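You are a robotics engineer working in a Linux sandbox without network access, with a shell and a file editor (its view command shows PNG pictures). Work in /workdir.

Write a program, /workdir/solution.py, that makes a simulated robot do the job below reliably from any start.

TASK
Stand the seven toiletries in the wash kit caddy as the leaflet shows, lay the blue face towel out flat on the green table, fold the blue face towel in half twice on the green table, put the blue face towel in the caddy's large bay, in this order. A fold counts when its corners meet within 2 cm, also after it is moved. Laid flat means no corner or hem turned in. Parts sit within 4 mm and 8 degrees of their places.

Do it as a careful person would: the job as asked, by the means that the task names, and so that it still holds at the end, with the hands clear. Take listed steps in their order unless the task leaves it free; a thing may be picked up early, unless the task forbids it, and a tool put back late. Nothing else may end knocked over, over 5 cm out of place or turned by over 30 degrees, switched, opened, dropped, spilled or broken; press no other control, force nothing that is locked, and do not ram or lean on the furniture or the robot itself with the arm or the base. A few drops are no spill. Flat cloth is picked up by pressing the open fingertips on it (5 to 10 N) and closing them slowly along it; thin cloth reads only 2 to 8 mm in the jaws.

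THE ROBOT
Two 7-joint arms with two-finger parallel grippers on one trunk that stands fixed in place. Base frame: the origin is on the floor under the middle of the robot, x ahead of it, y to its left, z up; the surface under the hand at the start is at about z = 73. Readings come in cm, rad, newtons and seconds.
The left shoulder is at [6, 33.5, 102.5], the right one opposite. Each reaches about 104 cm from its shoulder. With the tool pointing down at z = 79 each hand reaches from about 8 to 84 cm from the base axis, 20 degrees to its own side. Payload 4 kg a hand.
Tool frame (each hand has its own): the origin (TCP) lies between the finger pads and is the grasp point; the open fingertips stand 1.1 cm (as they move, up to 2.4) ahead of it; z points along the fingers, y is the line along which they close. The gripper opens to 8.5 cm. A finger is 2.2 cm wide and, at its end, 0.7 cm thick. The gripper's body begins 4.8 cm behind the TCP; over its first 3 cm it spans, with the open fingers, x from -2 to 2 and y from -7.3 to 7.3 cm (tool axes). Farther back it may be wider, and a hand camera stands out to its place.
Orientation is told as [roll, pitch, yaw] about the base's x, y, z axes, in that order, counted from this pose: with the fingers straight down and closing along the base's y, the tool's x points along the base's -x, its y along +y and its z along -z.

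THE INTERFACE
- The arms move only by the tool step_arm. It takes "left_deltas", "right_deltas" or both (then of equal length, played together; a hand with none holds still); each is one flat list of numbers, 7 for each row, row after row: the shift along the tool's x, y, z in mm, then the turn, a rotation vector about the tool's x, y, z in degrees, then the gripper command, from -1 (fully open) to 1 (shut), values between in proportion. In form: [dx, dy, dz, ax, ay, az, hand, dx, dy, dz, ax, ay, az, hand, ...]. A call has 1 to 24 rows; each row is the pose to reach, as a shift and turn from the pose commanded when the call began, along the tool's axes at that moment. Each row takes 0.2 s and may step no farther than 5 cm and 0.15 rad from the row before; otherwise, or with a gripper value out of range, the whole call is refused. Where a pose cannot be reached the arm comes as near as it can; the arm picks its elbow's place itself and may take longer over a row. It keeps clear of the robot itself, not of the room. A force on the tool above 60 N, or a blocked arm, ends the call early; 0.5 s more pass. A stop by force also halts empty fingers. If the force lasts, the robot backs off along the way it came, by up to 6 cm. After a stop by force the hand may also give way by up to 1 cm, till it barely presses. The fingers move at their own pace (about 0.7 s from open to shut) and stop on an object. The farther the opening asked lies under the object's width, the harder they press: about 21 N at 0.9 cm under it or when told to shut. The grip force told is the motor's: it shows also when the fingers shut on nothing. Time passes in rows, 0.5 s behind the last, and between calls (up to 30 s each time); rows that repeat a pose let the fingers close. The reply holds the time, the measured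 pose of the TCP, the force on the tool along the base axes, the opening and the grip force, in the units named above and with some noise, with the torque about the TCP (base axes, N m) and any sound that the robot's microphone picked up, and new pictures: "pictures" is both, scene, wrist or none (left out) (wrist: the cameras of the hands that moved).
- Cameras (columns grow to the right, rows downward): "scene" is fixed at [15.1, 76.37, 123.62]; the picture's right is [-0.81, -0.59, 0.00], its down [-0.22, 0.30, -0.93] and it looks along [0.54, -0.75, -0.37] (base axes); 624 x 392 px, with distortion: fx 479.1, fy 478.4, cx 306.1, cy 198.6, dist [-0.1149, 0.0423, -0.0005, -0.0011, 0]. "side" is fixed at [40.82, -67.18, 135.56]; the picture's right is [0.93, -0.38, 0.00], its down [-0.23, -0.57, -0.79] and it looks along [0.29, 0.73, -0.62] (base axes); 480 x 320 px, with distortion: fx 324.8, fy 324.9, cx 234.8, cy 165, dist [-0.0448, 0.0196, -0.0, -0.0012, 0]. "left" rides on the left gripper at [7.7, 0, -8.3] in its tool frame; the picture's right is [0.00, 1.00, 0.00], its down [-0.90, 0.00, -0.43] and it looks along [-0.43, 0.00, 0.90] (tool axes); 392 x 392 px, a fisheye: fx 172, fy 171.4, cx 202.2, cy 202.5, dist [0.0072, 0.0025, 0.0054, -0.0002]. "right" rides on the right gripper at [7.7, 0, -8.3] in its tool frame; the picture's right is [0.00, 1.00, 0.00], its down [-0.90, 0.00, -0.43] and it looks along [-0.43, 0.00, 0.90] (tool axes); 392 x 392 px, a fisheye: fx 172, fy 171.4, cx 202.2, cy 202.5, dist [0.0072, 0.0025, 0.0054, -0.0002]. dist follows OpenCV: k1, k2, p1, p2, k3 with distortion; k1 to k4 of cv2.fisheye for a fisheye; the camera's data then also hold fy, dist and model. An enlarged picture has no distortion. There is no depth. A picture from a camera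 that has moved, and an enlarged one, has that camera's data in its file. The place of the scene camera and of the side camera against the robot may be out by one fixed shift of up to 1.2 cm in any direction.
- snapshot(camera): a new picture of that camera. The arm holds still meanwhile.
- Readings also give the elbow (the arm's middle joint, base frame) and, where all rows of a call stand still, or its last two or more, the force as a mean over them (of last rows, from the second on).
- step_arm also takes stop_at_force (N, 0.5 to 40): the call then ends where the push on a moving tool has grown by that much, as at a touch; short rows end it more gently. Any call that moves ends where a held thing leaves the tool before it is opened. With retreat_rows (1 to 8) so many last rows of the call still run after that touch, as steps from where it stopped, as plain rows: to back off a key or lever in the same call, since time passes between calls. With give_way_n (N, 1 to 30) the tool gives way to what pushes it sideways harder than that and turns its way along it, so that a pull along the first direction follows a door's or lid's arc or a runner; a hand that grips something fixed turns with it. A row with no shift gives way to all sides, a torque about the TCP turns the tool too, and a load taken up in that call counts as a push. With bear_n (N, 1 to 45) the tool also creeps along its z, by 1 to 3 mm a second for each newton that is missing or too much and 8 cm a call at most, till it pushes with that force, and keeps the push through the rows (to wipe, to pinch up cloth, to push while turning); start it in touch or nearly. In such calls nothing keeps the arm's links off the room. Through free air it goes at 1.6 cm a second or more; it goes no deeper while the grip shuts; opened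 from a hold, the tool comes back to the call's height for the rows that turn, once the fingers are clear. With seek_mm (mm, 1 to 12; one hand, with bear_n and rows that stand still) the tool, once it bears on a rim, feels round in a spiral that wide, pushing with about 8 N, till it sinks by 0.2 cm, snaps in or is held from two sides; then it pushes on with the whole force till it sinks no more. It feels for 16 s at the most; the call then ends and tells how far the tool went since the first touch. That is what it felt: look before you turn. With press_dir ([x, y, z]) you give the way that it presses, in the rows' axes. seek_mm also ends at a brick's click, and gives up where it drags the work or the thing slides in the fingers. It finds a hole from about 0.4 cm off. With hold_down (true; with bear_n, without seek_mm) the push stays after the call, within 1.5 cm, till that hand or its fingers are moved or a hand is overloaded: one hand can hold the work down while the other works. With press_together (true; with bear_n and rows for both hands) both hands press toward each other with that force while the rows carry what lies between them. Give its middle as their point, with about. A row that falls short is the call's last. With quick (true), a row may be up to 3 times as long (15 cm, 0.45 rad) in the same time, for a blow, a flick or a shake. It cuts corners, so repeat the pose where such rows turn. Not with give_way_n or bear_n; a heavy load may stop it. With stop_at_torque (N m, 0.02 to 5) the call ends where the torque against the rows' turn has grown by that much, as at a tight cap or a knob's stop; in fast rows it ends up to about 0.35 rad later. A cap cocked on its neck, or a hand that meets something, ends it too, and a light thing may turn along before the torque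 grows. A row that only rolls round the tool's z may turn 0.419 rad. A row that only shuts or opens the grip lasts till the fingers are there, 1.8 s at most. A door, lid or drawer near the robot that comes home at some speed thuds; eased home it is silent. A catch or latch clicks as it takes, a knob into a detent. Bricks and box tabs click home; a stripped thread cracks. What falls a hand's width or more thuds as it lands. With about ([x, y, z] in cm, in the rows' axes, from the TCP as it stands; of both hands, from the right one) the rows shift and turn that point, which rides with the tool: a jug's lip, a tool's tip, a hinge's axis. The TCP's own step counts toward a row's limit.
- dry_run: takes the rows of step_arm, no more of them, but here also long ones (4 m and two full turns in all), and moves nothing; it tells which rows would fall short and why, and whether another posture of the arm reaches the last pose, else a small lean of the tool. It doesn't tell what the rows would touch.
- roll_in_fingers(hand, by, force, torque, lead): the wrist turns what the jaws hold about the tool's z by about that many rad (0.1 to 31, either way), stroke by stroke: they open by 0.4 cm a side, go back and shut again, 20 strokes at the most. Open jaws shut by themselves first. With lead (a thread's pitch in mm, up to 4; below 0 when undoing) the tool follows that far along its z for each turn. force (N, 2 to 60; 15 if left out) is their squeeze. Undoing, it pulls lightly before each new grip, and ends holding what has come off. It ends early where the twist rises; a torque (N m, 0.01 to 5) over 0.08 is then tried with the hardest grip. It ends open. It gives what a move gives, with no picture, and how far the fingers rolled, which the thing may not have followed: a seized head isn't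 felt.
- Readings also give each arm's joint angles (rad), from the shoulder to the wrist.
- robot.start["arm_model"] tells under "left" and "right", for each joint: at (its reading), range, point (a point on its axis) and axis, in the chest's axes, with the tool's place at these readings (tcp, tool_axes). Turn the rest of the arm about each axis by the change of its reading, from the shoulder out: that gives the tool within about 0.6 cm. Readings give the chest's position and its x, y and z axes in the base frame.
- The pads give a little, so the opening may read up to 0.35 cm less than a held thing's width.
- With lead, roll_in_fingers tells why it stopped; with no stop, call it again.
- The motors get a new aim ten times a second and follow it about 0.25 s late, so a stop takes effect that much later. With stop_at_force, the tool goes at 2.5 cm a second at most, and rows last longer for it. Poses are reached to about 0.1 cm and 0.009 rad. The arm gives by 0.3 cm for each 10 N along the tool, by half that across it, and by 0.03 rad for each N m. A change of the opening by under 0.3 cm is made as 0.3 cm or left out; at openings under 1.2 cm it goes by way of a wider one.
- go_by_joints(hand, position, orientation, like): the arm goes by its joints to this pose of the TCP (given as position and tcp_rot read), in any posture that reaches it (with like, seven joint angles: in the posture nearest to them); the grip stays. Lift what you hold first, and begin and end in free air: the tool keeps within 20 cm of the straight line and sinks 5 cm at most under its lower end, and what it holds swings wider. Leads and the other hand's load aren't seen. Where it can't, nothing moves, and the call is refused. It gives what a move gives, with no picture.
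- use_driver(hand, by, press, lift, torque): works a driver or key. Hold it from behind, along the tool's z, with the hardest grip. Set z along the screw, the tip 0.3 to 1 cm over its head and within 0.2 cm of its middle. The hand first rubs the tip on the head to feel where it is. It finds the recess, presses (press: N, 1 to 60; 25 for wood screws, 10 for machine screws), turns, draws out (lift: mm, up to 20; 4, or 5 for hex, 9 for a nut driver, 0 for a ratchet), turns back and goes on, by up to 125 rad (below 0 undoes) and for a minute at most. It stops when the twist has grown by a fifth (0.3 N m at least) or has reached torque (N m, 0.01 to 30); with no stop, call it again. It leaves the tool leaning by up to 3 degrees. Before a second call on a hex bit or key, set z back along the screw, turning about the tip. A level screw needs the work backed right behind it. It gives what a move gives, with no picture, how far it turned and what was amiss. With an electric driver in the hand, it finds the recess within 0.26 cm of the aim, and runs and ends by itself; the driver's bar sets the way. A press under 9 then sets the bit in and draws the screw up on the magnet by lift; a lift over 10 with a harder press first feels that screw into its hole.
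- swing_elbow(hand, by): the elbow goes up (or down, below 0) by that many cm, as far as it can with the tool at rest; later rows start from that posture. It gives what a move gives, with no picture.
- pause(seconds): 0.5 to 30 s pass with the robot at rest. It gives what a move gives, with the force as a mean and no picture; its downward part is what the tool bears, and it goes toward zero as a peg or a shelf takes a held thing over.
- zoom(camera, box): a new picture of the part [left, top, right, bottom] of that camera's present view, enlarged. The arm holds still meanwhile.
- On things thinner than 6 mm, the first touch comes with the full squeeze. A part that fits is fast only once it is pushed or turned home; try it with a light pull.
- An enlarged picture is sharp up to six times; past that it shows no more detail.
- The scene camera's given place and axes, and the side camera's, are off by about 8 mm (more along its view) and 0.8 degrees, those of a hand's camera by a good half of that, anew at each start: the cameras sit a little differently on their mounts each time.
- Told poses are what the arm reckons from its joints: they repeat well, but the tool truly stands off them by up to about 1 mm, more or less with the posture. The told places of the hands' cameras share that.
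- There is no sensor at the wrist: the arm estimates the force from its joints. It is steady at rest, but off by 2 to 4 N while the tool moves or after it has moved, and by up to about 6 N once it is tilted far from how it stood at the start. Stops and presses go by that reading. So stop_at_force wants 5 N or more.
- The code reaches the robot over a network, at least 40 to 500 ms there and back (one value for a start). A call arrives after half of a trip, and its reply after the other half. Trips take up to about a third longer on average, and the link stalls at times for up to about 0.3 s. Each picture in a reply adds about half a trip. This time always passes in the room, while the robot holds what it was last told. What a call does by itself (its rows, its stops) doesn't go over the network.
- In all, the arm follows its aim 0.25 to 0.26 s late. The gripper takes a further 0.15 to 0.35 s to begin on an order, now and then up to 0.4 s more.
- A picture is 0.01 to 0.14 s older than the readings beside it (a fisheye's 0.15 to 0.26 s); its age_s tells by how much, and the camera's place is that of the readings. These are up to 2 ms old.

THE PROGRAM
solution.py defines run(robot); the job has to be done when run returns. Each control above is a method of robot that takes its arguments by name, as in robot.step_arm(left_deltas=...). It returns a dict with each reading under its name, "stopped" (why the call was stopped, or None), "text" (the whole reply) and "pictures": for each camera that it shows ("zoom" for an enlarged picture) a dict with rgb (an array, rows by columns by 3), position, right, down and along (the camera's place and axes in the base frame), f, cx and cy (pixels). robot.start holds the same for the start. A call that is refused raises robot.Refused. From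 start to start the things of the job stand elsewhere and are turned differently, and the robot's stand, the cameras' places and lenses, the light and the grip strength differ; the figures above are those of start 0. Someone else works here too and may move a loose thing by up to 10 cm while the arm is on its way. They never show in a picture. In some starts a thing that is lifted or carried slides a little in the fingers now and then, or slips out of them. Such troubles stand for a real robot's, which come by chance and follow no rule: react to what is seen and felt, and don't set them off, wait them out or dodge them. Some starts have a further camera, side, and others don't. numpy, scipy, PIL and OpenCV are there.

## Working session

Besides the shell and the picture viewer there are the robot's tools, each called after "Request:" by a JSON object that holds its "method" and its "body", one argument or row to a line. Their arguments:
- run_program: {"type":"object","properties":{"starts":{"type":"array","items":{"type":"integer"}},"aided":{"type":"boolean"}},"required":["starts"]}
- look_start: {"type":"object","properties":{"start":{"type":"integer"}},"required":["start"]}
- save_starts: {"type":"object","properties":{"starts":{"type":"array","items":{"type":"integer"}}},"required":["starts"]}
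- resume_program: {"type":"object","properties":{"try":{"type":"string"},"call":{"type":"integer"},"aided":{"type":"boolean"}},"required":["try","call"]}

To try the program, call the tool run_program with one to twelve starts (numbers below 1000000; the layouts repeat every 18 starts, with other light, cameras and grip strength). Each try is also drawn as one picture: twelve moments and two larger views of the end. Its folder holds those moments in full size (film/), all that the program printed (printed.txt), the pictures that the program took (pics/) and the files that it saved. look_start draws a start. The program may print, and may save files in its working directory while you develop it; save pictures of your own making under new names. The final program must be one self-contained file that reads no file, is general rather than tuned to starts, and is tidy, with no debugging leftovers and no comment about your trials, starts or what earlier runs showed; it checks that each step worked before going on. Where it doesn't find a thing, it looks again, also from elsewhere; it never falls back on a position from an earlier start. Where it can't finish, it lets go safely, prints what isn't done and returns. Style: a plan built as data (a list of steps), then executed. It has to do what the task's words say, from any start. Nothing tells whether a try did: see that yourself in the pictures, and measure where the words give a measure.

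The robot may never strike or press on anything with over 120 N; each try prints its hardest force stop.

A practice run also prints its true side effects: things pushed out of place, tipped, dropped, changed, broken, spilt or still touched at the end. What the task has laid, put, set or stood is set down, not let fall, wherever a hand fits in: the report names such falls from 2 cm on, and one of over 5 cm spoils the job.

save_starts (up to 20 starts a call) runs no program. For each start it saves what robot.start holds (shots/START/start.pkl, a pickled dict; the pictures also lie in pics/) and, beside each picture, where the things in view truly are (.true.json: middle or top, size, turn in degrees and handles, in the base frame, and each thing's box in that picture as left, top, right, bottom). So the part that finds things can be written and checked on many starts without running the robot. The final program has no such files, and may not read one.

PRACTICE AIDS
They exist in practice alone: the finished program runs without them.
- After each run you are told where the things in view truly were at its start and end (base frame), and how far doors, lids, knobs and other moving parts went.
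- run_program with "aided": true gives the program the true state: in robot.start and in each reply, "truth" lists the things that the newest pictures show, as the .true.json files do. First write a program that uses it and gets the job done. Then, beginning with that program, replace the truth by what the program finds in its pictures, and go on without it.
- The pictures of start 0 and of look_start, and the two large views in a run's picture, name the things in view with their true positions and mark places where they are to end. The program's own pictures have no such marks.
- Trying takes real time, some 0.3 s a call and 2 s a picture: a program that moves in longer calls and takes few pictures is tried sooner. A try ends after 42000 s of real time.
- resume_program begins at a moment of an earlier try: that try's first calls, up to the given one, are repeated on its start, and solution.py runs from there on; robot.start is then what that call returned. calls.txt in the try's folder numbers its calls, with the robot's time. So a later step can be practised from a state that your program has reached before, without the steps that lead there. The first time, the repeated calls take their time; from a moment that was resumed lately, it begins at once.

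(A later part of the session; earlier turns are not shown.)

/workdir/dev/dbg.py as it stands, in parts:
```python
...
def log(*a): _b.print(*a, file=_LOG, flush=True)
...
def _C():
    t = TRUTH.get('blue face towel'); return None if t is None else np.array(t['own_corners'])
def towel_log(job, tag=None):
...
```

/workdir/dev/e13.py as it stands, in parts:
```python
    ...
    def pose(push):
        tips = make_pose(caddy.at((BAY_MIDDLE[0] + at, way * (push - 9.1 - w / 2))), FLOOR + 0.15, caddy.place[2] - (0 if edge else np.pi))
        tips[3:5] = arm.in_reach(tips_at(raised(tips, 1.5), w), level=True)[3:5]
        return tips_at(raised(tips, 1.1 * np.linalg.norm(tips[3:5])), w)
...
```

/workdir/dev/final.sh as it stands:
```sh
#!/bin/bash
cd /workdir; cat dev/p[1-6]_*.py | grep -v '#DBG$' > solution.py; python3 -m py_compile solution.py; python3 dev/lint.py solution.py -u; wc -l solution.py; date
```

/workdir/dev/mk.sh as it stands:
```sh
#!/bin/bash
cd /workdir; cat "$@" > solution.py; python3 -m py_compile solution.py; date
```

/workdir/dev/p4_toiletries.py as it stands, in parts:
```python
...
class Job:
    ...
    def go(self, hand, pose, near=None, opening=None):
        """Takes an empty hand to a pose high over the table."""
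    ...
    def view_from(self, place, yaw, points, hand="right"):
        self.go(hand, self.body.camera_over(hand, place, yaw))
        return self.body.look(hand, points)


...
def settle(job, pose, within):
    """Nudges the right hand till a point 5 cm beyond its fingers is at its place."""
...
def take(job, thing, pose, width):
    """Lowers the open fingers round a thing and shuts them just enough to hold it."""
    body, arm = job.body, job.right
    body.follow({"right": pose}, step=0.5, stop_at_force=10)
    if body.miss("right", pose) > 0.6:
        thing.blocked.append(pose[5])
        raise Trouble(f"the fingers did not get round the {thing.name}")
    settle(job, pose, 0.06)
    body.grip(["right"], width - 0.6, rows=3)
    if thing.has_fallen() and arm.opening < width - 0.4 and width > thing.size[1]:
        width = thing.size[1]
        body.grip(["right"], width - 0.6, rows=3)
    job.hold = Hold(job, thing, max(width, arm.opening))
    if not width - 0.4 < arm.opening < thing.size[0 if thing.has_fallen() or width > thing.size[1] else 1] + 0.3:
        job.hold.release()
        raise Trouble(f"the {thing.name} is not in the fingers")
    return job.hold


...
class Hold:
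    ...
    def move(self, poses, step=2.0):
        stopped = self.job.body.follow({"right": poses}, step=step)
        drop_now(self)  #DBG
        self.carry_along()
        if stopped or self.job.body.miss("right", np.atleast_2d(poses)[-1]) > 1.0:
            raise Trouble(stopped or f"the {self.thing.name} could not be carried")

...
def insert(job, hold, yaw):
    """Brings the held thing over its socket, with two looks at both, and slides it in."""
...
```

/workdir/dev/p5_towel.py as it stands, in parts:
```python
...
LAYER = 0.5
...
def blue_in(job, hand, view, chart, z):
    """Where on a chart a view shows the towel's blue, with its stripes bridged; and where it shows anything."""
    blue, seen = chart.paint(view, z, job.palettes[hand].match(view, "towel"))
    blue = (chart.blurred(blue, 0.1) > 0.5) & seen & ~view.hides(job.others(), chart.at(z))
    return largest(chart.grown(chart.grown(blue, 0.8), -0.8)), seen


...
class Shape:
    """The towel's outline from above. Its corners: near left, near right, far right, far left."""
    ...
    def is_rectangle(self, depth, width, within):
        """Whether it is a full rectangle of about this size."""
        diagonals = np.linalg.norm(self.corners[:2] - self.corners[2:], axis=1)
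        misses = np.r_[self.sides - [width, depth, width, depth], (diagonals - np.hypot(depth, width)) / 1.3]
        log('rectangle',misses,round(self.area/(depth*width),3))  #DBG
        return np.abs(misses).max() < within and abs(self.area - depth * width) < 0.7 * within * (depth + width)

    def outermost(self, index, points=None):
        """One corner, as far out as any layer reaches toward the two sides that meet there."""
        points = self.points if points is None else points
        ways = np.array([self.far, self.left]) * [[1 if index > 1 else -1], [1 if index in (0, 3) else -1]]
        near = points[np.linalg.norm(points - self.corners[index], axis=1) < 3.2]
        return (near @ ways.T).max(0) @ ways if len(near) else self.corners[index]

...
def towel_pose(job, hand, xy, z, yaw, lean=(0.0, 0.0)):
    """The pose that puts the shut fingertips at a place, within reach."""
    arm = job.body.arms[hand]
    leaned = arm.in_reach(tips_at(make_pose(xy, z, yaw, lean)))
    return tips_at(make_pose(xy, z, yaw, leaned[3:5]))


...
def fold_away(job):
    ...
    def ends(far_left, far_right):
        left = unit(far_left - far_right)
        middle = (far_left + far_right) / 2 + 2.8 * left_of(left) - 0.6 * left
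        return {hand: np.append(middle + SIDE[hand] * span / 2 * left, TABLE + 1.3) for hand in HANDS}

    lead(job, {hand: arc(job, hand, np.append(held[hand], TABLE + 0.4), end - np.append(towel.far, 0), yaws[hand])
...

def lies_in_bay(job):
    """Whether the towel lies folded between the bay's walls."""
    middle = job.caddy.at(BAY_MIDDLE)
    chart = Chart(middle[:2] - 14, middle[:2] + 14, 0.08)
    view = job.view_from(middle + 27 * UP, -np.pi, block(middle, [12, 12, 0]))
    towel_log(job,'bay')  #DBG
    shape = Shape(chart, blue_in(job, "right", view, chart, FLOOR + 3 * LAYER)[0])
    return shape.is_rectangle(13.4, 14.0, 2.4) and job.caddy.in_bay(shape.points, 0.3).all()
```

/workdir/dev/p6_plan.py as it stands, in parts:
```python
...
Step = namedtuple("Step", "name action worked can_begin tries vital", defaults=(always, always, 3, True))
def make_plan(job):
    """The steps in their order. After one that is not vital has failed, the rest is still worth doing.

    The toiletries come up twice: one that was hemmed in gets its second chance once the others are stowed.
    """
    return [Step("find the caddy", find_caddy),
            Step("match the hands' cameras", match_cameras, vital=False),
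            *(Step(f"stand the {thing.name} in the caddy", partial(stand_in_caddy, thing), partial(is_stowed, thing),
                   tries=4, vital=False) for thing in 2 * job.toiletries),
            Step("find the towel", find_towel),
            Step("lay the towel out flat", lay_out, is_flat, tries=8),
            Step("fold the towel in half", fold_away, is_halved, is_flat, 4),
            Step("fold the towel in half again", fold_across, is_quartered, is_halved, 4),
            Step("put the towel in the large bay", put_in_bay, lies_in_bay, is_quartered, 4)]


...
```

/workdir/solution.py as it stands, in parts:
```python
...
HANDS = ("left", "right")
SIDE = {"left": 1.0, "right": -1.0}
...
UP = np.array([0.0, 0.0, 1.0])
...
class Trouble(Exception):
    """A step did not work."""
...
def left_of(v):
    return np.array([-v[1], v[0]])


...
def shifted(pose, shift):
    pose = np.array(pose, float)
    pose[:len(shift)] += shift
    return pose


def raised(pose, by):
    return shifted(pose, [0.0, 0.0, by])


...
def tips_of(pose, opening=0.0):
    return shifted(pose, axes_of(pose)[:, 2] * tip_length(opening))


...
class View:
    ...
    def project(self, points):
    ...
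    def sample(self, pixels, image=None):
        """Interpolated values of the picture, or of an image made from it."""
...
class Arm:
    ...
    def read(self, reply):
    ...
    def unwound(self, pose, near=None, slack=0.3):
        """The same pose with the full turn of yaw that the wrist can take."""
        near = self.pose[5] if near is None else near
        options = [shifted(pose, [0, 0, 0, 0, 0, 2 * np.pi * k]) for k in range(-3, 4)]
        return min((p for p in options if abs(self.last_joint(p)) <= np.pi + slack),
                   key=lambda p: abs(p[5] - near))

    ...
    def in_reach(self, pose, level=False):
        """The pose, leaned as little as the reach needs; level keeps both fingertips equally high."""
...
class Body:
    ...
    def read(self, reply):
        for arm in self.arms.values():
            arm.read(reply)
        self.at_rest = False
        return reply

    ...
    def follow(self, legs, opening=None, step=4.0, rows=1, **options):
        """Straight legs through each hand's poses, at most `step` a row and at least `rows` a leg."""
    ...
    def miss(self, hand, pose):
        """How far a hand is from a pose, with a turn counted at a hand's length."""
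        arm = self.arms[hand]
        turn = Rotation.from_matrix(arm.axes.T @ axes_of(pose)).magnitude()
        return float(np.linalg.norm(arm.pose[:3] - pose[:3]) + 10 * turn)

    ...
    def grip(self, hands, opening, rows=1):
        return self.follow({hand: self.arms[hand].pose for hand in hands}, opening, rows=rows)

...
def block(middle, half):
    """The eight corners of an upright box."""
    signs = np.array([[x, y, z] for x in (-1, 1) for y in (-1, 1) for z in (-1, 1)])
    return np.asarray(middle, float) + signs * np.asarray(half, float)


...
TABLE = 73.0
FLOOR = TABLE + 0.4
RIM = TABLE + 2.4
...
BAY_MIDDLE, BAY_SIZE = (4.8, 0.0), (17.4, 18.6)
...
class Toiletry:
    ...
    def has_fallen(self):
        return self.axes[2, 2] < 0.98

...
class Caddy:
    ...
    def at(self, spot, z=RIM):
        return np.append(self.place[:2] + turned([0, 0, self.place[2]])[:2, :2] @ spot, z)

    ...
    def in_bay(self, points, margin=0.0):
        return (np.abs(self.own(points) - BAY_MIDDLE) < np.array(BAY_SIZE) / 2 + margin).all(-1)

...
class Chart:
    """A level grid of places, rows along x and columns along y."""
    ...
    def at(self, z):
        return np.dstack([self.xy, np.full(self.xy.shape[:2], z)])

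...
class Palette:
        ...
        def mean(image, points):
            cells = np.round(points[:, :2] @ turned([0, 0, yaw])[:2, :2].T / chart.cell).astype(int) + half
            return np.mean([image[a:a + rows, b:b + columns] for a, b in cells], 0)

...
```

```bash
cd /workdir && cp dev/p5_towel.py dev/old_p5_v23.txt && cp dev/p4_toiletries.py dev/old_p4_v23.txt && python3 - <<'EOF'
import re
p='dev/p5_towel.py'; s=open(p).read()
old=s[s.index("def lies_in_bay(job):"):]
new='''def outline_in_bay(job):
    middle = job.caddy.at(BAY_MIDDLE)
    chart = Chart(middle[:2] - 14, middle[:2] + 14, 0.08)
    view = job.view_from(middle + 27 * UP, -np.pi, block(middle, [12, 12, 0]))
    towel_log(job,'bay')  #DBG
    return Shape(chart, blue_in(job, "right", view, chart, FLOOR + 3 * LAYER)[0])


def lies_in_bay(job):
    """Whether the towel lies folded between the bay's walls."""
    towel = outline_in_bay(job)
    return towel.is_rectangle(13.4, 14.0, 2.4) and job.caddy.in_bay(towel.points, 0.3).all()


class Layers:
    """How the layers of the towel in the bay end at its open edge.

    `inset` is how far the top layer ends short of the outermost one, and `shear` how far short of the bottom one.
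    The bottom one is hidden, but it is longer by as much as the top one is shorter.
    """

    def __init__(self, job):
        towel = self.towel = outline_in_bay(job)
        rough = towel.outermost(2)
        view = job.view_from([*(rough - 7.5 * towel.left), FLOOR + 19], -np.pi,
                             block([*(rough + 2.5 * towel.left - 3.0 * towel.far), RIM], [6.0, 5.5, 1.0]))
        chart = Chart(rough - 6, rough + 6, 0.06)
        blue, seen = blue_in(job, "right", view, chart, FLOOR + 2 * LAYER)
        self.corner = towel.outermost(2, chart.xy[blue & seen]) + 0.15 * towel.left
        self.inset = self.top_edge(view)
        top_width = (towel.outermost(3) - self.corner) @ towel.left - self.inset
        self.shear = 1.4 * (13.55 - top_width)
        self.spread = self.inset + max(-self.shear, 0.0)
        layers_log(self, top_width)  #DBG

    def top_edge(self, view):
        """How far inside the corner the first sharp step of colour lies, coming from the towel's middle."""
        inward, back, steps = np.arange(4.2, -0.6, -0.03), np.linspace(1.3, 3.1, 30), []
        for slant in np.linspace(-0.1, 0.3, 9):
            xy = (self.corner + np.multiply.outer(inward[:, None] + slant * (back - 1.0), self.towel.left)
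                  - np.multiply.outer(back, self.towel.far))
            colours = np.log(view.sample(view.project(np.insert(xy, 2, FLOOR + 5 * LAYER, axis=2))).mean(1) + 10)
            sharp, soft = (ndimage.gaussian_filter1d(colours, width, axis=0, order=1) for width in (1.5, 6.0))
            steps.append(np.linalg.norm(sharp - soft, axis=1))
        steps = np.max(steps, axis=0)
        return inward[(steps > 0.016) & (steps == ndimage.maximum_filter1d(steps, 9))].max(initial=0.0)


def even_up(job):
    """Strokes the upper layers along with the fingertips where the carrying has shifted them."""
    body, arm, layers = job.body, job.right, Layers(job)
    excess = layers.shear - 0.35 + max(layers.inset - 1.5, 0.0)
    if abs(excess) < 0.45:
        return
    left, far = layers.towel.left, layers.towel.far
    way = -np.clip(1.6 * excess, -2.0, 2.0) * left
    above = towel_pose(job, "right", layers.corner + 5.0 * left - 4.0 * far - way / 2, FLOOR + 3.7, -np.pi)
    job.go("right", raised(above, 6.0), -np.pi, 0.0)
    body.move({"right": arm.unwound(above)}, step=2.0)
    body.follow({"right": raised(arm.pose, -2.0)}, step=0.3, stop_at_force=6)
    body.follow({"right": arm.pose}, rows=2, bear_n=5)
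    body.follow({"right": shifted(arm.pose, way)}, step=0.3, bear_n=5)
    log('LAYERS stroke', way, round(tips_of(arm.pose)[2]-FLOOR,2))  #DBG
    body.move({"right": arm.in_reach(raised(arm.pose, 7.0))}, step=1.0, within=2.0)
    body.grip(["right"], 4.0)


def corners_meet(job):
    return lies_in_bay(job) and Layers(job).spread < 1.9
'''
s=s.replace(old,new)
s=s.replace('''        middle = (far_left + far_right) / 2 + 2.8 * left_of(left) - 0.6 * left
        return {hand: np.append(middle + SIDE[hand] * span / 2 * left, TABLE + 1.3) for hand in HANDS}
''','''        middle = (far_left + far_right) / 2 + 2.85 * left_of(left) - 0.35 * left
        return {hand: np.append(middle + SIDE[hand] * (span / 2 * left + 0.1 * left_of(left)), TABLE + 1.3)
                for hand in HANDS}
''')
open(p,'w').write(s)
p='dev/p4_toiletries.py'; s=open(p).read()
s=s.replace('''    if body.miss("right", pose) > 0.6:
        thing.blocked.append(pose[5])
        raise Trouble(f"the fingers did not get round the {thing.name}")
    settle(job, pose, 0.06)
''','''    if body.miss("right", pose) > (1.0 if thing.has_fallen() else 0.6):
        thing.blocked.append(pose[5])
        raise Trouble(f"the fingers did not get round the {thing.name}")
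    settle(job, raised(pose, arm.pose[2] - pose[2]) if thing.has_fallen() else pose, 0.06)
''')
open(p,'w').write(s)
p='dev/p6_plan.py'; s=open(p).read()
s=s.replace('''put_in_bay, lies_in_bay, is_quartered, 4)]''','''put_in_bay, lies_in_bay, is_quartered, 4),
            Step("make the towel's corners meet in the bay", even_up, corners_meet)]''')
open(p,'w').write(s)
open('dev/dbg.py','a').write('''
def layers_log(L, w):
    c = _C(); o = ''
    if c is not None:
        y = c[:, :2] @ L.towel.left; x = c[:, :2] @ L.towel.far
        o = 'true A %.2f d %.2f max %.2f' % (y[3] - y.min(), y[3] - y[2], np.linalg.norm(c[:, None, :2] - c[None, :, :2], axis=2).max()) + f' x{(x[[1,0,3]]-x[2]).round(1)} y{(y[[1,0,3]]-y[2]).round(1)}'
    log('LAYERS A %.2f d %.2f W %.2f' % (L.inset, L.shear, w), o)
''')
EOF
dev/final.sh; dev/mk.sh dev/p[1-6]_*.py dev/dbg.py
```

```text
unused local index follow
unused local corners rectangle
unused local beside __init__
undefined self in top
unused local colour standing_scores
unused local common standing_scores
unused local edge edge_merit
unused local points edge_merit
unused local deck calibrate
unused local nearest carry
unused local gain push_clear
unused local spot stand_in_bay
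unused local own_yaw plan_grip
unused local way __init__
unused local arms take_up
unused local arms let_go
unused local legs lay_out
unused local inward fold_away
unused local yaws fold_away
unused local middle ends
unused local arms let_go_safely
2210 solution.py
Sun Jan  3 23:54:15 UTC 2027
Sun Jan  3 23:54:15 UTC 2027
```

Request:
{"method": "run_program", "body": {
  "starts": [354,355,356,357,358,359,360,361,362,363,364,365],
  "aided": true
}}

```text
start 354: the program ran to its end; ended at 897 s after 511 calls; force stops 0; side effects: none; picture: runs/027_start354/film.png
truly, at the start (base frame, cm): wash kit caddy middle [70.7, -20.6, 74.2], turned -95.0 degrees; shampoo bottle middle [50.1, -27.7, 77.4], turned 172.0 degrees; cologne bottle middle [44.5, -20.1, 77.4], turned 46.0 degrees; mouthwash bottle middle [49.6, -36.7, 76.9], turned -169.0 degrees; lotion bottle middle [73.1, -37.5, 77.0], turned -122.0 degrees; soap box middle [50.0, 2.0, 76.6], turned -40.0 degrees; toothpaste box middle [56.2, -35.9, 78.2], turned -63.0 degrees; talc box middle [50.7, -7.1, 76.8], turned 101.0 degrees; blue face towel middle [68.5, 6.0, 74.8], its own corners [[67.3, 8.1, 73.3], [59.0, 3.1, 74.2], [73.2, -7.2, 73.3], [79.7, 16.7, 73.5]], 43% lying open; green table top [74.7, 27.0, 73.0], turned -90.0 degrees; caddy's large bay top [75.5, -21.1, 73.4], turned -95.0 degrees; orange plug middle [49.6, -47.2, 73.5], turned 0.0 degrees; red plug middle [54.2, -47.2, 73.5], turned 0.0 degrees; price block middle [46.2, 25.0, 75.0], turned -90.0 degrees; green plug middle [45.2, -47.1, 73.6], turned 0.0 degrees; blue plug middle [58.7, -58.6, 73.6], turned 0.0 degrees
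truly, at the end (base frame, cm): wash kit caddy middle [70.8, -20.6, 74.2], turned -95.0 degrees; shampoo bottle middle [64.5, -13.5, 77.8], turned 168.0 degrees; cologne bottle middle [64.0, -17.9, 77.8], turned 43.0 degrees; mouthwash bottle middle [63.7, -22.4, 77.3], turned -117.0 degrees; lotion bottle middle [63.3, -26.7, 77.4], turned -125.0 degrees; soap box middle [59.1, -14.0, 77.0], turned 85.0 degrees; toothpaste box middle [58.6, -20.3, 78.6], turned -95.0 degrees; talc box middle [58.1, -25.5, 77.2], turned 85.0 degrees; blue face towel middle [65.1, 8.6, 73.4], its own corners [[52.8, 24.6, 73.3], [54.2, -3.5, 73.3], [76.4, -7.6, 73.3], [81.3, 20.6, 73.8]], 93% lying open; green table top [74.7, 27.0, 73.0], turned -90.0 degrees; caddy's large bay top [75.5, -21.1, 73.4], turned -95.0 degrees; price block middle [46.2, 25.0, 75.0], turned -90.0 degrees; yellow t-shirt middle [61.9, 48.0, 75.2], its own corners (two of the hem, then the upper outer ends) [[56.9, 45.6, 73.3], [62.3, 48.6, 73.2], [65.1, 41.8, 73.1], [57.5, 59.5, 73.1]], the middle of its top edge [66.4, 51.5, 73.2], 22% lying open; wash kit leaflet middle [97.3, -16.7, 86.3], turned -91.0 degrees
not done: lay the towel out flat
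not done: fold the towel in half
not done: fold the towel in half again
not done: put the towel in the large bay
not done: make the towel's corners meet in the bay

start 355: the program ran to its end; ended at 673 s after 442 calls; force stops 0; side effects: none; picture: runs/027_start355/film.png
truly, at the start (base frame, cm): wash kit caddy middle [58.3, -17.0, 74.2], turned -90.0 degrees; shampoo bottle middle [35.5, -17.2, 77.4], turned 69.0 degrees; cologne bottle middle [35.9, -27.2, 77.4], turned -114.0 degrees; mouthwash bottle middle [63.0, -34.3, 76.9], turned 104.0 degrees; lotion bottle middle [56.6, -31.7, 77.0], turned 16.0 degrees; soap box middle [48.7, -1.4, 76.6], turned 179.0 degrees; toothpaste box middle [39.1, 5.0, 78.2], turned 166.0 degrees; talc box middle [40.0, -10.5, 76.8], turned 120.0 degrees; blue face towel middle [56.7, 13.3, 74.9], its own corners [[55.7, 14.7, 73.3], [47.4, 8.4, 74.5], [65.0, 1.4, 73.3], [65.0, 25.3, 73.6]], 41% lying open; green table top [64.7, 32.0, 73.0], turned -90.0 degrees; caddy's large bay top [63.1, -17.0, 73.4], turned -90.0 degrees; price block middle [36.2, 30.0, 75.0], turned -90.0 degrees; red plug middle [44.2, -42.2, 73.5], turned 0.0 degrees; orange plug middle [39.6, -42.2, 73.5], turned 0.0 degrees; green plug middle [35.2, -42.1, 73.6], turned 0.0 degrees; yellow t-shirt middle [51.9, 53.0, 75.2], its own corners (two of the hem, then the upper outer ends) [[46.8, 50.7, 73.3], [52.3, 53.6, 73.2], [55.1, 46.8, 73.1], [47.5, 64.5, 73.1]], the middle of its top edge [56.4, 56.5, 73.2], 22% lying open
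truly, at the end (base frame, cm): wash kit caddy middle [58.3, -17.0, 74.2], turned -90.0 degrees; shampoo bottle middle [51.5, -10.3, 77.8], turned 71.0 degrees; cologne bottle middle [51.4, -14.9, 77.8], turned -112.0 degrees; mouthwash bottle middle [51.4, -19.4, 77.3], turned 84.0 degrees; lotion bottle middle [51.4, -23.7, 77.4], turned 18.0 degrees; soap box middle [46.1, -11.5, 77.0], turned -90.0 degrees; toothpaste box middle [46.2, -17.5, 78.6], turned -90.0 degrees; talc box middle [46.1, -23.0, 77.2], turned 90.0 degrees; blue face towel middle [62.9, -17.0, 74.8], its own corners [[69.0, -24.5, 74.9], [68.6, -25.2, 74.1], [68.7, -24.6, 73.7], [68.6, -23.6, 75.9]], 26% lying open; green table top [64.7, 32.0, 73.0], turned -90.0 degrees; caddy's large bay top [63.1, -17.0, 73.4], turned -90.0 degrees; red plug middle [44.2, -42.2, 73.5], turned 0.0 degrees; orange plug middle [39.6, -42.2, 73.5], turned 0.0 degrees; blue plug middle [48.7, -53.5, 73.6], turned 0.0 degrees; yellow t-shirt middle [51.9, 53.0, 75.2], its own corners (two of the hem, then the upper outer ends) [[46.8, 50.7, 73.3], [52.3, 53.6, 73.2], [55.1, 46.8, 73.1], [47.5, 64.5, 73.1]], the middle of its top edge [56.4, 56.5, 73.2], 22% lying open; green plug middle [35.2, -42.1, 73.6], turned 0.0 degrees
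all steps are done

start 356: the program ran to its end; ended at 696 s after 446 calls; force stops 0; side effects: none; picture: runs/027_start356/film.png
truly, at the start (base frame, cm): wash kit caddy middle [62.3, -31.4, 74.2], turned -84.0 degrees; shampoo bottle middle [63.0, -46.4, 77.4], turned -129.0 degrees; cologne bottle middle [37.8, -42.1, 77.4], turned -38.0 degrees; mouthwash bottle middle [54.7, -46.5, 76.9], turned -90.0 degrees; lotion bottle middle [47.2, -48.5, 77.0], turned -78.0 degrees; soap box middle [43.2, -40.9, 76.6], turned -88.0 degrees; toothpaste box middle [42.2, -26.6, 78.2], turned -71.0 degrees; talc box middle [43.3, -14.2, 76.8], turned -74.0 degrees; blue face towel middle [61.1, 1.4, 74.8], its own corners [[60.8, 4.1, 73.3], [50.3, -5.6, 75.0], [62.6, -10.8, 73.3], [71.9, 11.3, 73.3]], 42% lying open; green table top [69.7, 17.0, 73.0], turned -90.0 degrees; caddy's large bay top [67.1, -30.9, 73.4], turned -84.0 degrees; price block middle [41.2, 15.0, 75.0], turned -90.0 degrees; red plug middle [49.2, -57.2, 73.5], turned 0.0 degrees; orange plug middle [44.6, -57.2, 73.5], turned 0.0 degrees; green plug middle [40.2, -57.1, 73.6], turned 0.0 degrees; blue plug middle [53.7, -68.6, 73.6], turned 0.0 degrees
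truly, at the end (base frame, cm): wash kit caddy middle [62.3, -31.4, 74.2], turned -84.0 degrees; shampoo bottle middle [54.8, -25.7, 77.8], turned -132.0 degrees; cologne bottle middle [55.2, -30.1, 77.8], turned 37.0 degrees; mouthwash bottle middle [55.7, -34.6, 77.3], turned -58.0 degrees; lotion bottle middle [56.1, -39.0, 77.4], turned -77.0 degrees; soap box middle [49.7, -27.1, 77.0], turned 96.0 degrees; toothpaste box middle [50.4, -33.3, 78.6], turned -84.0 degrees; talc box middle [50.9, -38.6, 77.2], turned -84.0 degrees; blue face towel middle [67.3, -30.2, 74.8], its own corners [[73.9, -37.6, 74.8], [73.6, -37.6, 74.2], [73.2, -37.3, 73.7], [73.8, -36.1, 75.8]], 25% lying open; green table top [69.7, 17.0, 73.0], turned -90.0 degrees; caddy's large bay top [67.1, -30.9, 73.4], turned -84.0 degrees; red plug middle [49.2, -57.2, 73.5], turned 0.0 degrees; orange plug middle [44.6, -57.2, 73.5], turned 0.0 degrees; wash kit leaflet middle [91.0, -29.1, 86.3], turned -91.0 degrees; blue plug middle [53.7, -68.6, 73.6], turned 0.0 degrees; green plug middle [40.2, -57.1, 73.6], turned 0.0 degrees
all steps are done

start 357: the program ran to its end; ended at 817 s after 448 calls; force stops 0; side effects: none; picture: runs/027_start357/film.png
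truly, at the start (base frame, cm): wash kit caddy middle [63.6, -19.8, 74.2], turned -90.0 degrees; shampoo bottle middle [44.2, -37.2, 77.4], turned 152.0 degrees; cologne bottle middle [53.1, -33.8, 77.4], turned -17.0 degrees; mouthwash bottle middle [58.9, -34.1, 76.9], turned -23.0 degrees; lotion bottle middle [69.9, -33.9, 77.0], turned -171.0 degrees; soap box middle [44.1, -8.4, 76.6], turned -68.0 degrees; toothpaste box middle [43.3, 5.6, 78.2], turned 28.0 degrees; talc box middle [43.9, -0.5, 76.8], turned 169.0 degrees; blue face towel middle [60.7, 12.1, 74.8], its own corners [[59.9, 13.9, 73.3], [51.7, 7.4, 75.4], [69.7, 1.2, 73.3], [66.8, 26.3, 73.6]], 44% lying open; green table top [69.7, 27.0, 73.0], turned -90.0 degrees; caddy's large bay top [68.4, -19.8, 73.4], turned -90.0 degrees; price block middle [41.2, 25.0, 75.0], turned -90.0 degrees; red plug middle [49.2, -47.2, 73.5], turned 0.0 degrees; orange plug middle [44.6, -47.2, 73.5], turned 0.0 degrees; green plug middle [40.2, -47.1, 73.6], turned 0.0 degrees; yellow t-shirt middle [56.9, 48.0, 75.2], its own corners (two of the hem, then the upper outer ends) [[51.8, 45.7, 73.3], [57.3, 48.6, 73.2], [60.1, 41.8, 73.1], [52.5, 59.5, 73.1]], the middle of its top edge [61.4, 51.5, 73.2], 22% lying open
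truly, at the end (base frame, cm): wash kit caddy middle [63.6, -19.8, 74.2], turned -90.0 degrees; shampoo bottle middle [56.6, -13.3, 77.8], turned 169.0 degrees; cologne bottle middle [56.7, -17.8, 77.8], turned 52.0 degrees; mouthwash bottle middle [56.7, -22.3, 77.3], turned -20.0 degrees; lotion bottle middle [56.9, -26.6, 77.4], turned -168.0 degrees; soap box middle [51.4, -14.2, 77.0], turned -90.0 degrees; toothpaste box middle [51.5, -20.5, 78.6], turned 90.0 degrees; talc box middle [51.5, -25.8, 77.2], turned -90.0 degrees; blue face towel middle [68.1, -20.5, 74.7], its own corners [[74.5, -28.4, 74.6], [74.1, -28.4, 73.9], [74.0, -27.3, 73.7], [74.8, -27.2, 76.0]], 26% lying open; green table top [69.7, 27.0, 73.0], turned -90.0 degrees; caddy's large bay top [68.4, -19.8, 73.4], turned -90.0 degrees; red plug middle [49.2, -47.2, 73.5], turned 0.0 degrees; orange plug middle [44.6, -47.2, 73.5], turned 0.0 degrees; blue plug middle [53.7, -58.5, 73.6], turned 0.0 degrees; green plug middle [40.2, -47.1, 73.6], turned 0.0 degrees; wash kit leaflet middle [91.1, -13.1, 86.3], turned -90.0 degrees
all steps are done

start 358: the program ran to its end; ended at 699 s after 439 calls; force stops 0; side effects: none; picture: runs/027_start358/film.png
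truly, at the start (base frame, cm): wash kit caddy middle [63.7, -26.0, 74.2], turned -89.0 degrees; shampoo bottle middle [42.2, -27.5, 77.4], turned 37.0 degrees; cologne bottle middle [48.6, -40.3, 77.4], turned 114.0 degrees; mouthwash bottle middle [59.6, -40.8, 76.9], turned -61.0 degrees; lotion bottle middle [70.3, -40.3, 77.0], turned 5.0 degrees; soap box middle [42.3, -16.4, 76.6], turned 85.0 degrees; toothpaste box middle [40.8, -33.6, 78.2], turned 6.0 degrees; talc box middle [46.6, 1.3, 76.8], turned 51.0 degrees; blue face towel middle [62.4, 3.3, 74.8], its own corners [[61.7, 6.0, 73.3], [52.0, -4.2, 75.0], [64.9, -8.7, 73.3], [72.3, 14.2, 73.3]], 42% lying open; green table top [69.7, 22.0, 73.0], turned -90.0 degrees; caddy's large bay top [68.5, -25.9, 73.4], turned -89.0 degrees; price block middle [41.2, 20.0, 75.0], turned -90.0 degrees; orange plug middle [44.6, -52.2, 73.5], turned 0.0 degrees; red plug middle [49.2, -52.2, 73.5], turned 0.0 degrees; green plug middle [40.2, -52.1, 73.6], turned 0.0 degrees; blue plug middle [53.7, -63.6, 73.6], turned 0.0 degrees
truly, at the end (base frame, cm): wash kit caddy middle [63.7, -26.0, 74.2], turned -89.0 degrees; shampoo bottle middle [56.8, -19.4, 77.8], turned 17.0 degrees; cologne bottle middle [56.9, -24.0, 77.8], turned 117.0 degrees; mouthwash bottle middle [56.9, -28.5, 77.3], turned -58.0 degrees; lotion bottle middle [56.8, -32.9, 77.4], turned 7.0 degrees; soap box middle [51.5, -20.6, 77.0], turned 91.0 degrees; toothpaste box middle [51.6, -26.8, 78.6], turned 91.0 degrees; talc box middle [51.6, -32.2, 77.2], turned 91.0 degrees; blue face towel middle [68.7, -25.6, 74.8], its own corners [[75.1, -32.8, 74.8], [74.8, -33.2, 74.2], [74.7, -32.7, 73.7], [74.9, -31.7, 75.9]], 25% lying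 open; green table top [69.7, 22.0, 73.0], turned -90.0 degrees; caddy's large bay top [68.5, -25.9, 73.4], turned -89.0 degrees; red plug middle [49.2, -52.2, 73.5], turned 0.0 degrees; orange plug middle [44.6, -52.2, 73.5], turned 0.0 degrees; wash kit leaflet middle [91.5, -22.6, 86.3], turned -86.0 degrees; blue plug middle [53.7, -63.6, 73.6], turned 0.0 degrees; green plug middle [40.2, -52.1, 73.6], turned 0.0 degrees
all steps are done

start 359: the program ran to its end; ended at 814 s after 473 calls; force stops 0; side effects: none; picture: runs/027_start359/film.png
truly, at the start (base frame, cm): wash kit caddy middle [63.8, -21.6, 74.2], turned -90.0 degrees; shampoo bottle middle [56.5, -36.6, 77.4], turned 20.0 degrees; cologne bottle middle [67.0, -38.2, 77.4], turned -80.0 degrees; mouthwash bottle middle [49.2, -36.7, 76.9], turned 108.0 degrees; lotion bottle middle [40.0, -28.8, 77.0], turned 52.0 degrees; soap box middle [43.5, -19.6, 76.6], turned -162.0 degrees; toothpaste box middle [38.7, -12.3, 78.2], turned -129.0 degrees; talc box middle [42.3, -36.1, 76.8], turned 139.0 degrees; blue face towel middle [57.6, 12.8, 74.8], its own corners [[56.6, 14.1, 73.3], [48.4, 7.2, 75.2], [66.1, 1.6, 73.3], [64.0, 26.6, 73.4]], 42% lying open; green table top [69.7, 27.0, 73.0], turned -90.0 degrees; caddy's large bay top [68.6, -21.5, 73.4], turned -90.0 degrees; price block middle [41.2, 25.0, 75.0], turned -90.0 degrees; orange plug middle [44.6, -47.2, 73.5], turned 0.0 degrees; red plug middle [49.2, -47.2, 73.5], turned 0.0 degrees; green plug middle [40.2, -47.1, 73.6], turned 0.0 degrees; yellow t-shirt middle [56.9, 48.0, 75.2], its own corners (two of the hem, then the upper outer ends) [[51.9, 45.6, 73.3], [57.3, 48.6, 73.2], [60.1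, 41.8, 73.1], [52.5, 59.5, 73.1]], the middle of its top edge [61.4, 51.5, 73.2], 22% lying open
truly, at the end (base frame, cm): wash kit caddy middle [63.8, -21.5, 74.2], turned -90.0 degrees; shampoo bottle middle [56.9, -15.1, 77.8], turned -30.0 degrees; cologne bottle middle [57.0, -19.5, 77.8], turned -78.0 degrees; mouthwash bottle middle [57.0, -24.1, 77.3], turned 65.0 degrees; lotion bottle middle [57.0, -28.4, 77.4], turned 70.0 degrees; soap box middle [51.6, -16.1, 77.0], turned -90.0 degrees; toothpaste box middle [51.7, -22.3, 78.6], turned -89.0 degrees; talc box middle [51.8, -27.7, 77.2], turned -89.0 degrees; blue face towel middle [68.7, -21.8, 74.8], its own corners [[74.4, -29.8, 74.7], [74.0, -30.0, 74.1], [74.4, -29.4, 73.7], [74.9, -28.4, 75.8]], 26% lying open; green table top [69.7, 27.0, 73.0], turned -90.0 degrees; caddy's large bay top [68.6, -21.5, 73.4], turned -90.0 degrees; red plug middle [49.2, -47.2, 73.5], turned 0.0 degrees; orange plug middle [44.6, -47.2, 73.5], turned 0.0 degrees; blue plug middle [53.7, -58.6, 73.6], turned 0.0 degrees; green plug middle [40.2, -47.1, 73.6], turned 0.0 degrees; wash kit leaflet middle [91.5, -18.1, 86.3], turned -94.0 degrees
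all steps are done

start 360: the program ran to its end; ended at 704 s after 440 calls; force stops 0; side effects: none; picture: runs/027_start360/film.png
truly, at the start (base frame, cm): wash kit caddy middle [68.3, -17.0, 74.2], turned -90.0 degrees; shampoo bottle middle [42.0, -16.0, 77.4], turned -10.0 degrees; cologne bottle middle [73.1, -32.0, 77.4], turned 170.0 degrees; mouthwash bottle middle [41.9, -29.3, 76.9], turned -152.0 degrees; lotion bottle middle [61.0, -31.8, 77.0], turned 88.0 degrees; soap box middle [48.8, -13.9, 76.6], turned -121.0 degrees; toothpaste box middle [51.0, -31.6, 78.2], turned -32.0 degrees; talc box middle [51.5, 11.9, 76.8], turned 148.0 degrees; blue face towel middle [67.7, 12.7, 74.7], its own corners [[66.6, 15.3, 73.3], [58.6, 10.3, 76.1], [74.8, 0.6, 73.3], [75.7, 25.5, 73.6]], 44% lying open; green table top [74.7, 32.0, 73.0], turned -90.0 degrees; caddy's large bay top [73.1, -17.0, 73.4], turned -90.0 degrees; orange plug middle [49.6, -42.2, 73.5], turned 0.0 degrees; red plug middle [54.2, -42.2, 73.5], turned 0.0 degrees; green plug middle [45.2, -42.1, 73.6], turned 0.0 degrees; price block middle [46.2, 30.0, 75.0], turned -90.0 degrees; blue plug middle [58.7, -53.5, 73.6], turned 0.0 degrees
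truly, at the end (base frame, cm): wash kit caddy middle [68.3, -17.0, 74.2], turned -90.0 degrees; shampoo bottle middle [61.4, -10.4, 77.8], turned 29.0 degrees; cologne bottle middle [61.4, -14.9, 77.8], turned 172.0 degrees; mouthwash bottle middle [61.3, -19.3, 77.3], turned -179.0 degrees; lotion bottle middle [61.4, -23.9, 77.4], turned 89.0 degrees; soap box middle [56.1, -11.4, 77.0], turned -90.0 degrees; toothpaste box middle [56.2, -17.7, 78.6], turned -90.0 degrees; talc box middle [56.2, -22.9, 77.2], turned -90.0 degrees; blue face towel middle [72.7, -16.9, 74.9], its own corners [[79.6, -24.2, 74.6], [79.2, -23.7, 74.2], [78.9, -23.4, 73.7], [79.8, -22.8, 76.1]], 26% lying open; green table top [74.7, 32.0, 73.0], turned -90.0 degrees; caddy's large bay top [73.1, -17.0, 73.4], turned -90.0 degrees; red plug middle [54.2, -42.2, 73.5], turned 0.0 degrees; wash kit leaflet middle [94.3, -13.4, 86.3], turned -92.0 degrees; orange plug middle [49.6, -42.2, 73.5], turned 0.0 degrees; blue plug middle [58.7, -53.5, 73.6], turned 0.0 degrees; green plug middle [45.2, -42.1, 73.6], turned 0.0 degrees
all steps are done

start 361: the program ran to its end; ended at 846 s after 522 calls; force stops 0; side effects: none; picture: runs/027_start361/film.png
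truly, at the start (base frame, cm): wash kit caddy middle [58.5, -25.0, 74.2], turned -88.0 degrees; shampoo bottle middle [43.1, -8.9, 77.4], turned 22.0 degrees; cologne bottle middle [40.9, -37.6, 77.4], turned -180.0 degrees; mouthwash bottle middle [32.7, -29.9, 76.9], turned 74.0 degrees; lotion bottle middle [62.6, -39.0, 77.0], turned -101.0 degrees; soap box middle [36.2, -21.7, 76.6], turned 105.0 degrees; toothpaste box middle [39.1, -33.3, 78.2], turned 0.0 degrees; talc box middle [36.3, -10.1, 76.8], turned 173.0 degrees; blue face towel middle [56.9, 11.9, 74.8], its own corners [[56.1, 13.5, 73.3], [47.5, 7.4, 75.3], [64.4, 0.3, 73.3], [64.8, 24.4, 73.5]], 41% lying open; green table top [64.7, 27.0, 73.0], turned -90.0 degrees; caddy's large bay top [63.3, -24.8, 73.4], turned -88.0 degrees; red plug middle [44.2, -47.2, 73.5], turned 0.0 degrees; orange plug middle [39.6, -47.2, 73.5], turned 0.0 degrees; price block middle [36.2, 25.0, 75.0], turned -90.0 degrees; green plug middle [35.2, -47.1, 73.6], turned 0.0 degrees; wash kit leaflet middle [84.6, -19.5, 86.3], turned -90.0 degrees
truly, at the end (base frame, cm): wash kit caddy middle [58.5, -25.0, 74.2], turned -88.0 degrees; shampoo bottle middle [51.3, -18.6, 77.8], turned 71.0 degrees; cologne bottle middle [51.5, -23.1, 77.8], turned 19.0 degrees; mouthwash bottle middle [51.7, -27.6, 77.3], turned 56.0 degrees; lotion bottle middle [51.8, -32.1, 77.4], turned -106.0 degrees; soap box middle [46.2, -19.8, 77.0], turned 92.0 degrees; toothpaste box middle [46.4, -26.0, 78.6], turned 92.0 degrees; talc box middle [46.6, -31.4, 77.2], turned -88.0 degrees; blue face towel middle [63.8, -24.5, 74.8], its own corners [[70.1, -32.3, 74.5], [70.0, -32.0, 74.0], [69.8, -31.2, 73.7], [69.9, -31.0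, 75.6]], 26% lying open; green table top [64.7, 27.0, 73.0], turned -90.0 degrees; caddy's large bay top [63.3, -24.8, 73.4], turned -88.0 degrees; red plug middle [44.2, -47.2, 73.5], turned 0.0 degrees; blue plug middle [48.7, -58.6, 73.6], turned 0.0 degrees; orange plug middle [39.6, -47.2, 73.5], turned 0.0 degrees; wash kit leaflet middle [84.6, -19.5, 86.3], turned -90.0 degrees; yellow t-shirt middle [51.9, 48.0, 75.2], its own corners (two of the hem, then the upper outer ends) [[46.9, 45.7, 73.3], [52.3, 48.6, 73.2], [55.1, 41.8, 73.1], [47.5, 59.5, 73.1]], the middle of its top edge [56.4, 51.5, 73.2], 22% lying open
all steps are done

start 362: the program ran to its end; ended at 579 s after 415 calls; force stops 0; side effects: none; picture: runs/027_start362/film.png
truly, at the start (base frame, cm): wash kit caddy middle [57.4, -16.0, 74.2], turned -89.0 degrees; shampoo bottle middle [40.8, -1.1, 77.4], turned 1.0 degrees; cologne bottle middle [39.0, -16.7, 77.4], turned 36.0 degrees; mouthwash bottle middle [64.3, -30.3, 76.9], turned -156.0 degrees; lotion bottle middle [37.6, -29.9, 77.0], turned -138.0 degrees; soap box middle [37.1, -9.7, 76.6], turned -42.0 degrees; toothpaste box middle [41.5, 5.9, 78.2], turned -48.0 degrees; talc box middle [37.5, -23.3, 76.8], turned 70.0 degrees; blue face towel middle [53.6, 15.2, 74.7], its own corners [[52.5, 16.9, 73.3], [43.3, 11.5, 75.1], [60.1, 2.4, 73.3], [63.2, 27.4, 73.5]], 44% lying open; green table top [64.7, 32.0, 73.0], turned -90.0 degrees; caddy's large bay top [62.2, -15.9, 73.4], turned -89.0 degrees; price block middle [36.2, 30.0, 75.0], turned -90.0 degrees; red plug middle [44.2, -42.2, 73.5], turned 0.0 degrees; orange plug middle [39.6, -42.2, 73.5], turned 0.0 degrees; green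 plug middle [35.2, -42.1, 73.6], turned 0.0 degrees; yellow t-shirt middle [51.9, 53.0, 75.2], its own corners (two of the hem, then the upper outer ends) [[46.9, 50.7, 73.3], [52.3, 53.6, 73.2], [55.1, 46.8, 73.1], [47.5, 64.5, 73.1]], the middle of its top edge [56.4, 56.5, 73.2], 22% lying open
truly, at the end (base frame, cm): wash kit caddy middle [57.4, -16.0, 74.2], turned -89.0 degrees; shampoo bottle middle [50.4, -9.5, 77.8], turned 5.0 degrees; cologne bottle middle [50.5, -14.0, 77.8], turned 16.0 degrees; mouthwash bottle middle [50.5, -18.5, 77.3], turned -153.0 degrees; lotion bottle middle [50.6, -22.9, 77.4], turned -135.0 degrees; soap box middle [45.2, -10.6, 77.0], turned 91.0 degrees; toothpaste box middle [45.2, -16.7, 78.6], turned -89.0 degrees; talc box middle [45.5, -22.2, 77.2], turned 91.0 degrees; blue face towel middle [62.1, -16.1, 74.8], its own corners [[68.1, -24.2, 74.6], [67.4, -24.4, 73.7], [68.1, -23.0, 73.7], [68.1, -23.0, 75.7]], 26% lying open; green table top [64.7, 32.0, 73.0], turned -90.0 degrees; caddy's large bay top [62.2, -15.9, 73.4], turned -89.0 degrees; red plug middle [44.2, -42.2, 73.5], turned 0.0 degrees; orange plug middle [39.6, -42.2, 73.5], turned 0.0 degrees; blue plug middle [48.7, -53.6, 73.6], turned 0.0 degrees; green plug middle [35.2, -42.1, 73.6], turned 0.0 degrees; yellow t-shirt middle [51.9, 53.0, 75.2], its own corners (two of the hem, then the upper outer ends) [[46.9, 50.7, 73.3], [52.3, 53.6, 73.2], [55.1, 46.8, 73.1], [47.5, 64.5, 73.1]], the middle of its top edge [56.4, 56.5, 73.2], 22% lying open
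all steps are done

start 363: the program ran to its end; ended at 654 s after 419 calls; force stops 0; side effects: none; picture: runs/027_start363/film.png
truly, at the start (base frame, cm): wash kit caddy middle [58.5, -29.1, 74.2], turned -93.0 degrees; shampoo bottle middle [68.4, -43.4, 77.4], turned -44.0 degrees; cologne bottle middle [44.8, -13.1, 77.4], turned 26.0 degrees; mouthwash bottle middle [38.1, -22.8, 76.9], turned -10.0 degrees; lotion bottle middle [32.4, -44.2, 77.0], turned -16.0 degrees; soap box middle [33.1, -13.0, 76.6], turned 93.0 degrees; toothpaste box middle [34.6, -36.3, 78.2], turned -118.0 degrees; talc box middle [40.7, 2.2, 76.8], turned -25.0 degrees; blue face towel middle [59.9, 7.0, 74.7], its own corners [[58.9, 8.7, 73.3], [49.3, 3.5, 74.7], [66.5, -6.6, 73.3], [70.2, 18.6, 73.5]], 46% lying open; green table top [64.7, 22.0, 73.0], turned -90.0 degrees; caddy's large bay top [63.2, -29.4, 73.4], turned -93.0 degrees; red plug middle [44.2, -52.2, 73.5], turned 0.0 degrees; orange plug middle [39.6, -52.2, 73.5], turned 0.0 degrees; green plug middle [35.2, -52.1, 73.6], turned 0.0 degrees; blue plug middle [48.7, -63.5, 73.6], turned 0.0 degrees; red lead middle [44.2, -65.4, 73.3]
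truly, at the end (base frame, cm): wash kit caddy middle [58.5, -29.1, 74.2], turned -93.0 degrees; shampoo bottle middle [52.0, -22.0, 77.8], turned -46.0 degrees; cologne bottle middle [51.8, -26.6, 77.8], turned 25.0 degrees; mouthwash bottle middle [51.4, -31.1, 77.3], turned -11.0 degrees; lotion bottle middle [51.1, -35.5, 77.4], turned -17.0 degrees; soap box middle [46.7, -22.8, 77.0], turned 87.0 degrees; toothpaste box middle [46.3, -28.9, 78.6], turned -94.0 degrees; talc box middle [46.0, -34.2, 77.2], turned 87.0 degrees; blue face towel middle [63.4, -28.5, 74.7], its own corners [[69.3, -36.4, 74.8], [68.8, -36.3, 74.2], [68.9, -36.1, 73.7], [69.0, -35.0, 75.8]], 26% lying open; green table top [64.7, 22.0, 73.0], turned -90.0 degrees; caddy's large bay top [63.3, -29.3, 73.4], turned -93.0 degrees; red plug middle [44.2, -52.2, 73.5], turned 0.0 degrees; orange plug middle [39.6, -52.2, 73.5], turned 0.0 degrees; blue plug middle [48.7, -63.5, 73.6], turned 0.0 degrees; green plug middle [35.2, -52.1, 73.6], turned 0.0 degrees; red lead middle [44.2, -65.4, 73.3]
all steps are done

start 364: the program ran to its end; ended at 774 s after 433 calls; force stops 0; side effects: none; picture: runs/027_start364/film.png
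truly, at the start (base frame, cm): wash kit caddy middle [63.4, -25.8, 74.2], turned -93.0 degrees; shampoo bottle middle [44.3, -26.0, 77.4], turned 79.0 degrees; cologne bottle middle [38.0, -29.1, 77.4], turned -10.0 degrees; mouthwash bottle middle [73.7, -42.8, 76.9], turned 171.0 degrees; lotion bottle middle [50.5, -39.9, 77.0], turned -23.0 degrees; soap box middle [41.3, -14.3, 76.6], turned -92.0 degrees; toothpaste box middle [41.9, -38.9, 78.2], turned -3.0 degrees; talc box middle [46.0, 1.6, 76.8], turned -122.0 degrees; blue face towel middle [59.4, 6.2, 74.7], its own corners [[58.2, 8.5, 73.3], [49.3, 1.5, 76.8], [62.3, -6.4, 73.3], [70.0, 17.3, 73.5]], 43% lying open; green table top [69.7, 22.0, 73.0], turned -90.0 degrees; caddy's large bay top [68.2, -26.1, 73.4], turned -93.0 degrees; red plug middle [49.2, -52.2, 73.5], turned 0.0 degrees; blue plug middle [53.7, -63.6, 73.6], turned 0.0 degrees; orange plug middle [44.6, -52.2, 73.5], turned 0.0 degrees; price block middle [41.2, 20.0, 75.0], turned -90.0 degrees; red lead middle [49.2, -65.4, 73.3]
truly, at the end (base frame, cm): wash kit caddy middle [63.5, -25.8, 74.2], turned -93.0 degrees; shampoo bottle middle [57.0, -18.9, 77.8], turned 100.0 degrees; cologne bottle middle [56.7, -23.3, 77.8], turned -12.0 degrees; mouthwash bottle middle [56.4, -27.8, 77.3], turned 169.0 degrees; lotion bottle middle [56.3, -32.2, 77.4], turned -62.0 degrees; soap box middle [51.6, -19.6, 77.0], turned -93.0 degrees; toothpaste box middle [51.2, -25.8, 78.6], turned 87.0 degrees; talc box middle [51.0, -31.2, 77.2], turned -93.0 degrees; blue face towel middle [68.3, -25.7, 74.8], its own corners [[74.0, -34.2, 74.5], [73.8, -33.6, 74.2], [73.8, -33.1, 73.7], [74.1, -32.8, 75.6]], 26% lying open; green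 table top [69.7, 22.0, 73.0], turned -90.0 degrees; caddy's large bay top [68.3, -26.1, 73.4], turned -93.0 degrees; red plug middle [49.2, -52.2, 73.5], turned 0.0 degrees; orange plug middle [44.6, -52.2, 73.5], turned 0.0 degrees; blue plug middle [53.7, -63.6, 73.6], turned 0.0 degrees; green plug middle [40.2, -52.1, 73.6], turned 0.0 degrees; red lead middle [49.2, -65.4, 73.3]
all steps are done

start 365: the program ran to its end; ended at 867 s after 572 calls; force stops 0; side effects: none; picture: runs/027_start365/film.png
truly, at the start (base frame, cm): wash kit caddy middle [58.3, -27.0, 74.2], turned -90.0 degrees; shampoo bottle middle [36.6, -33.6, 77.4], turned -1.0 degrees; cologne bottle middle [44.3, -41.9, 77.4], turned 39.0 degrees; mouthwash bottle middle [67.0, -42.8, 76.9], turned 49.0 degrees; lotion bottle middle [37.2, -41.5, 77.0], turned -69.0 degrees; soap box middle [35.0, -5.3, 76.6], turned 148.0 degrees; toothpaste box middle [36.0, -16.1, 78.2], turned -170.0 degrees; talc box middle [50.7, -42.9, 76.8], turned 161.0 degrees; blue face towel middle [52.0, 4.5, 74.8], its own corners [[51.5, 6.2, 73.3], [43.2, 0.3, 75.7], [60.4, -6.6, 73.3], [57.8, 18.4, 73.5]], 43% lying open; green table top [64.7, 22.0, 73.0], turned -90.0 degrees; caddy's large bay top [63.1, -27.0, 73.4], turned -90.0 degrees; red plug middle [44.2, -52.2, 73.5], turned 0.0 degrees; price block middle [36.2, 20.0, 75.0], turned -90.0 degrees; orange plug middle [39.6, -52.2, 73.5], turned 0.0 degrees; green plug middle [35.2, -52.1, 73.6], turned 0.0 degrees; blue plug middle [48.7, -63.6, 73.6], turned 0.0 degrees
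truly, at the end (base frame, cm): wash kit caddy middle [58.3, -27.0, 74.2], turned -90.0 degrees; shampoo bottle middle [51.5, -20.3, 77.8], turned 9.0 degrees; cologne bottle middle [51.3, -24.9, 77.8], turned -4.0 degrees; mouthwash bottle middle [51.4, -29.4, 77.3], turned 50.0 degrees; lotion bottle middle [51.3, -33.9, 77.4], turned -67.0 degrees; soap box middle [46.2, -21.4, 77.0], turned -90.0 degrees; toothpaste box middle [46.2, -27.6, 78.6], turned -90.0 degrees; talc box middle [46.1, -33.0, 77.2], turned -89.0 degrees; blue face towel middle [63.0, -27.1, 74.8], its own corners [[69.2, -34.6, 74.9], [68.7, -35.3, 74.2], [68.5, -34.7, 73.7], [68.7, -34.1, 75.8]], 25% lying open; green table top [64.7, 22.0, 73.0], turned -90.0 degrees; caddy's large bay top [63.1, -27.0, 73.4], turned -90.0 degrees; red plug middle [44.2, -52.2, 73.5], turned 0.0 degrees; orange plug middle [39.6, -52.2, 73.5], turned 0.0 degrees; blue plug middle [48.7, -63.6, 73.6], turned 0.0 degrees; green plug middle [35.2, -52.1, 73.6], turned 0.0 degrees; wash kit leaflet middle [84.8, -23.7, 86.3], turned -89.0 degrees
all steps are done
```

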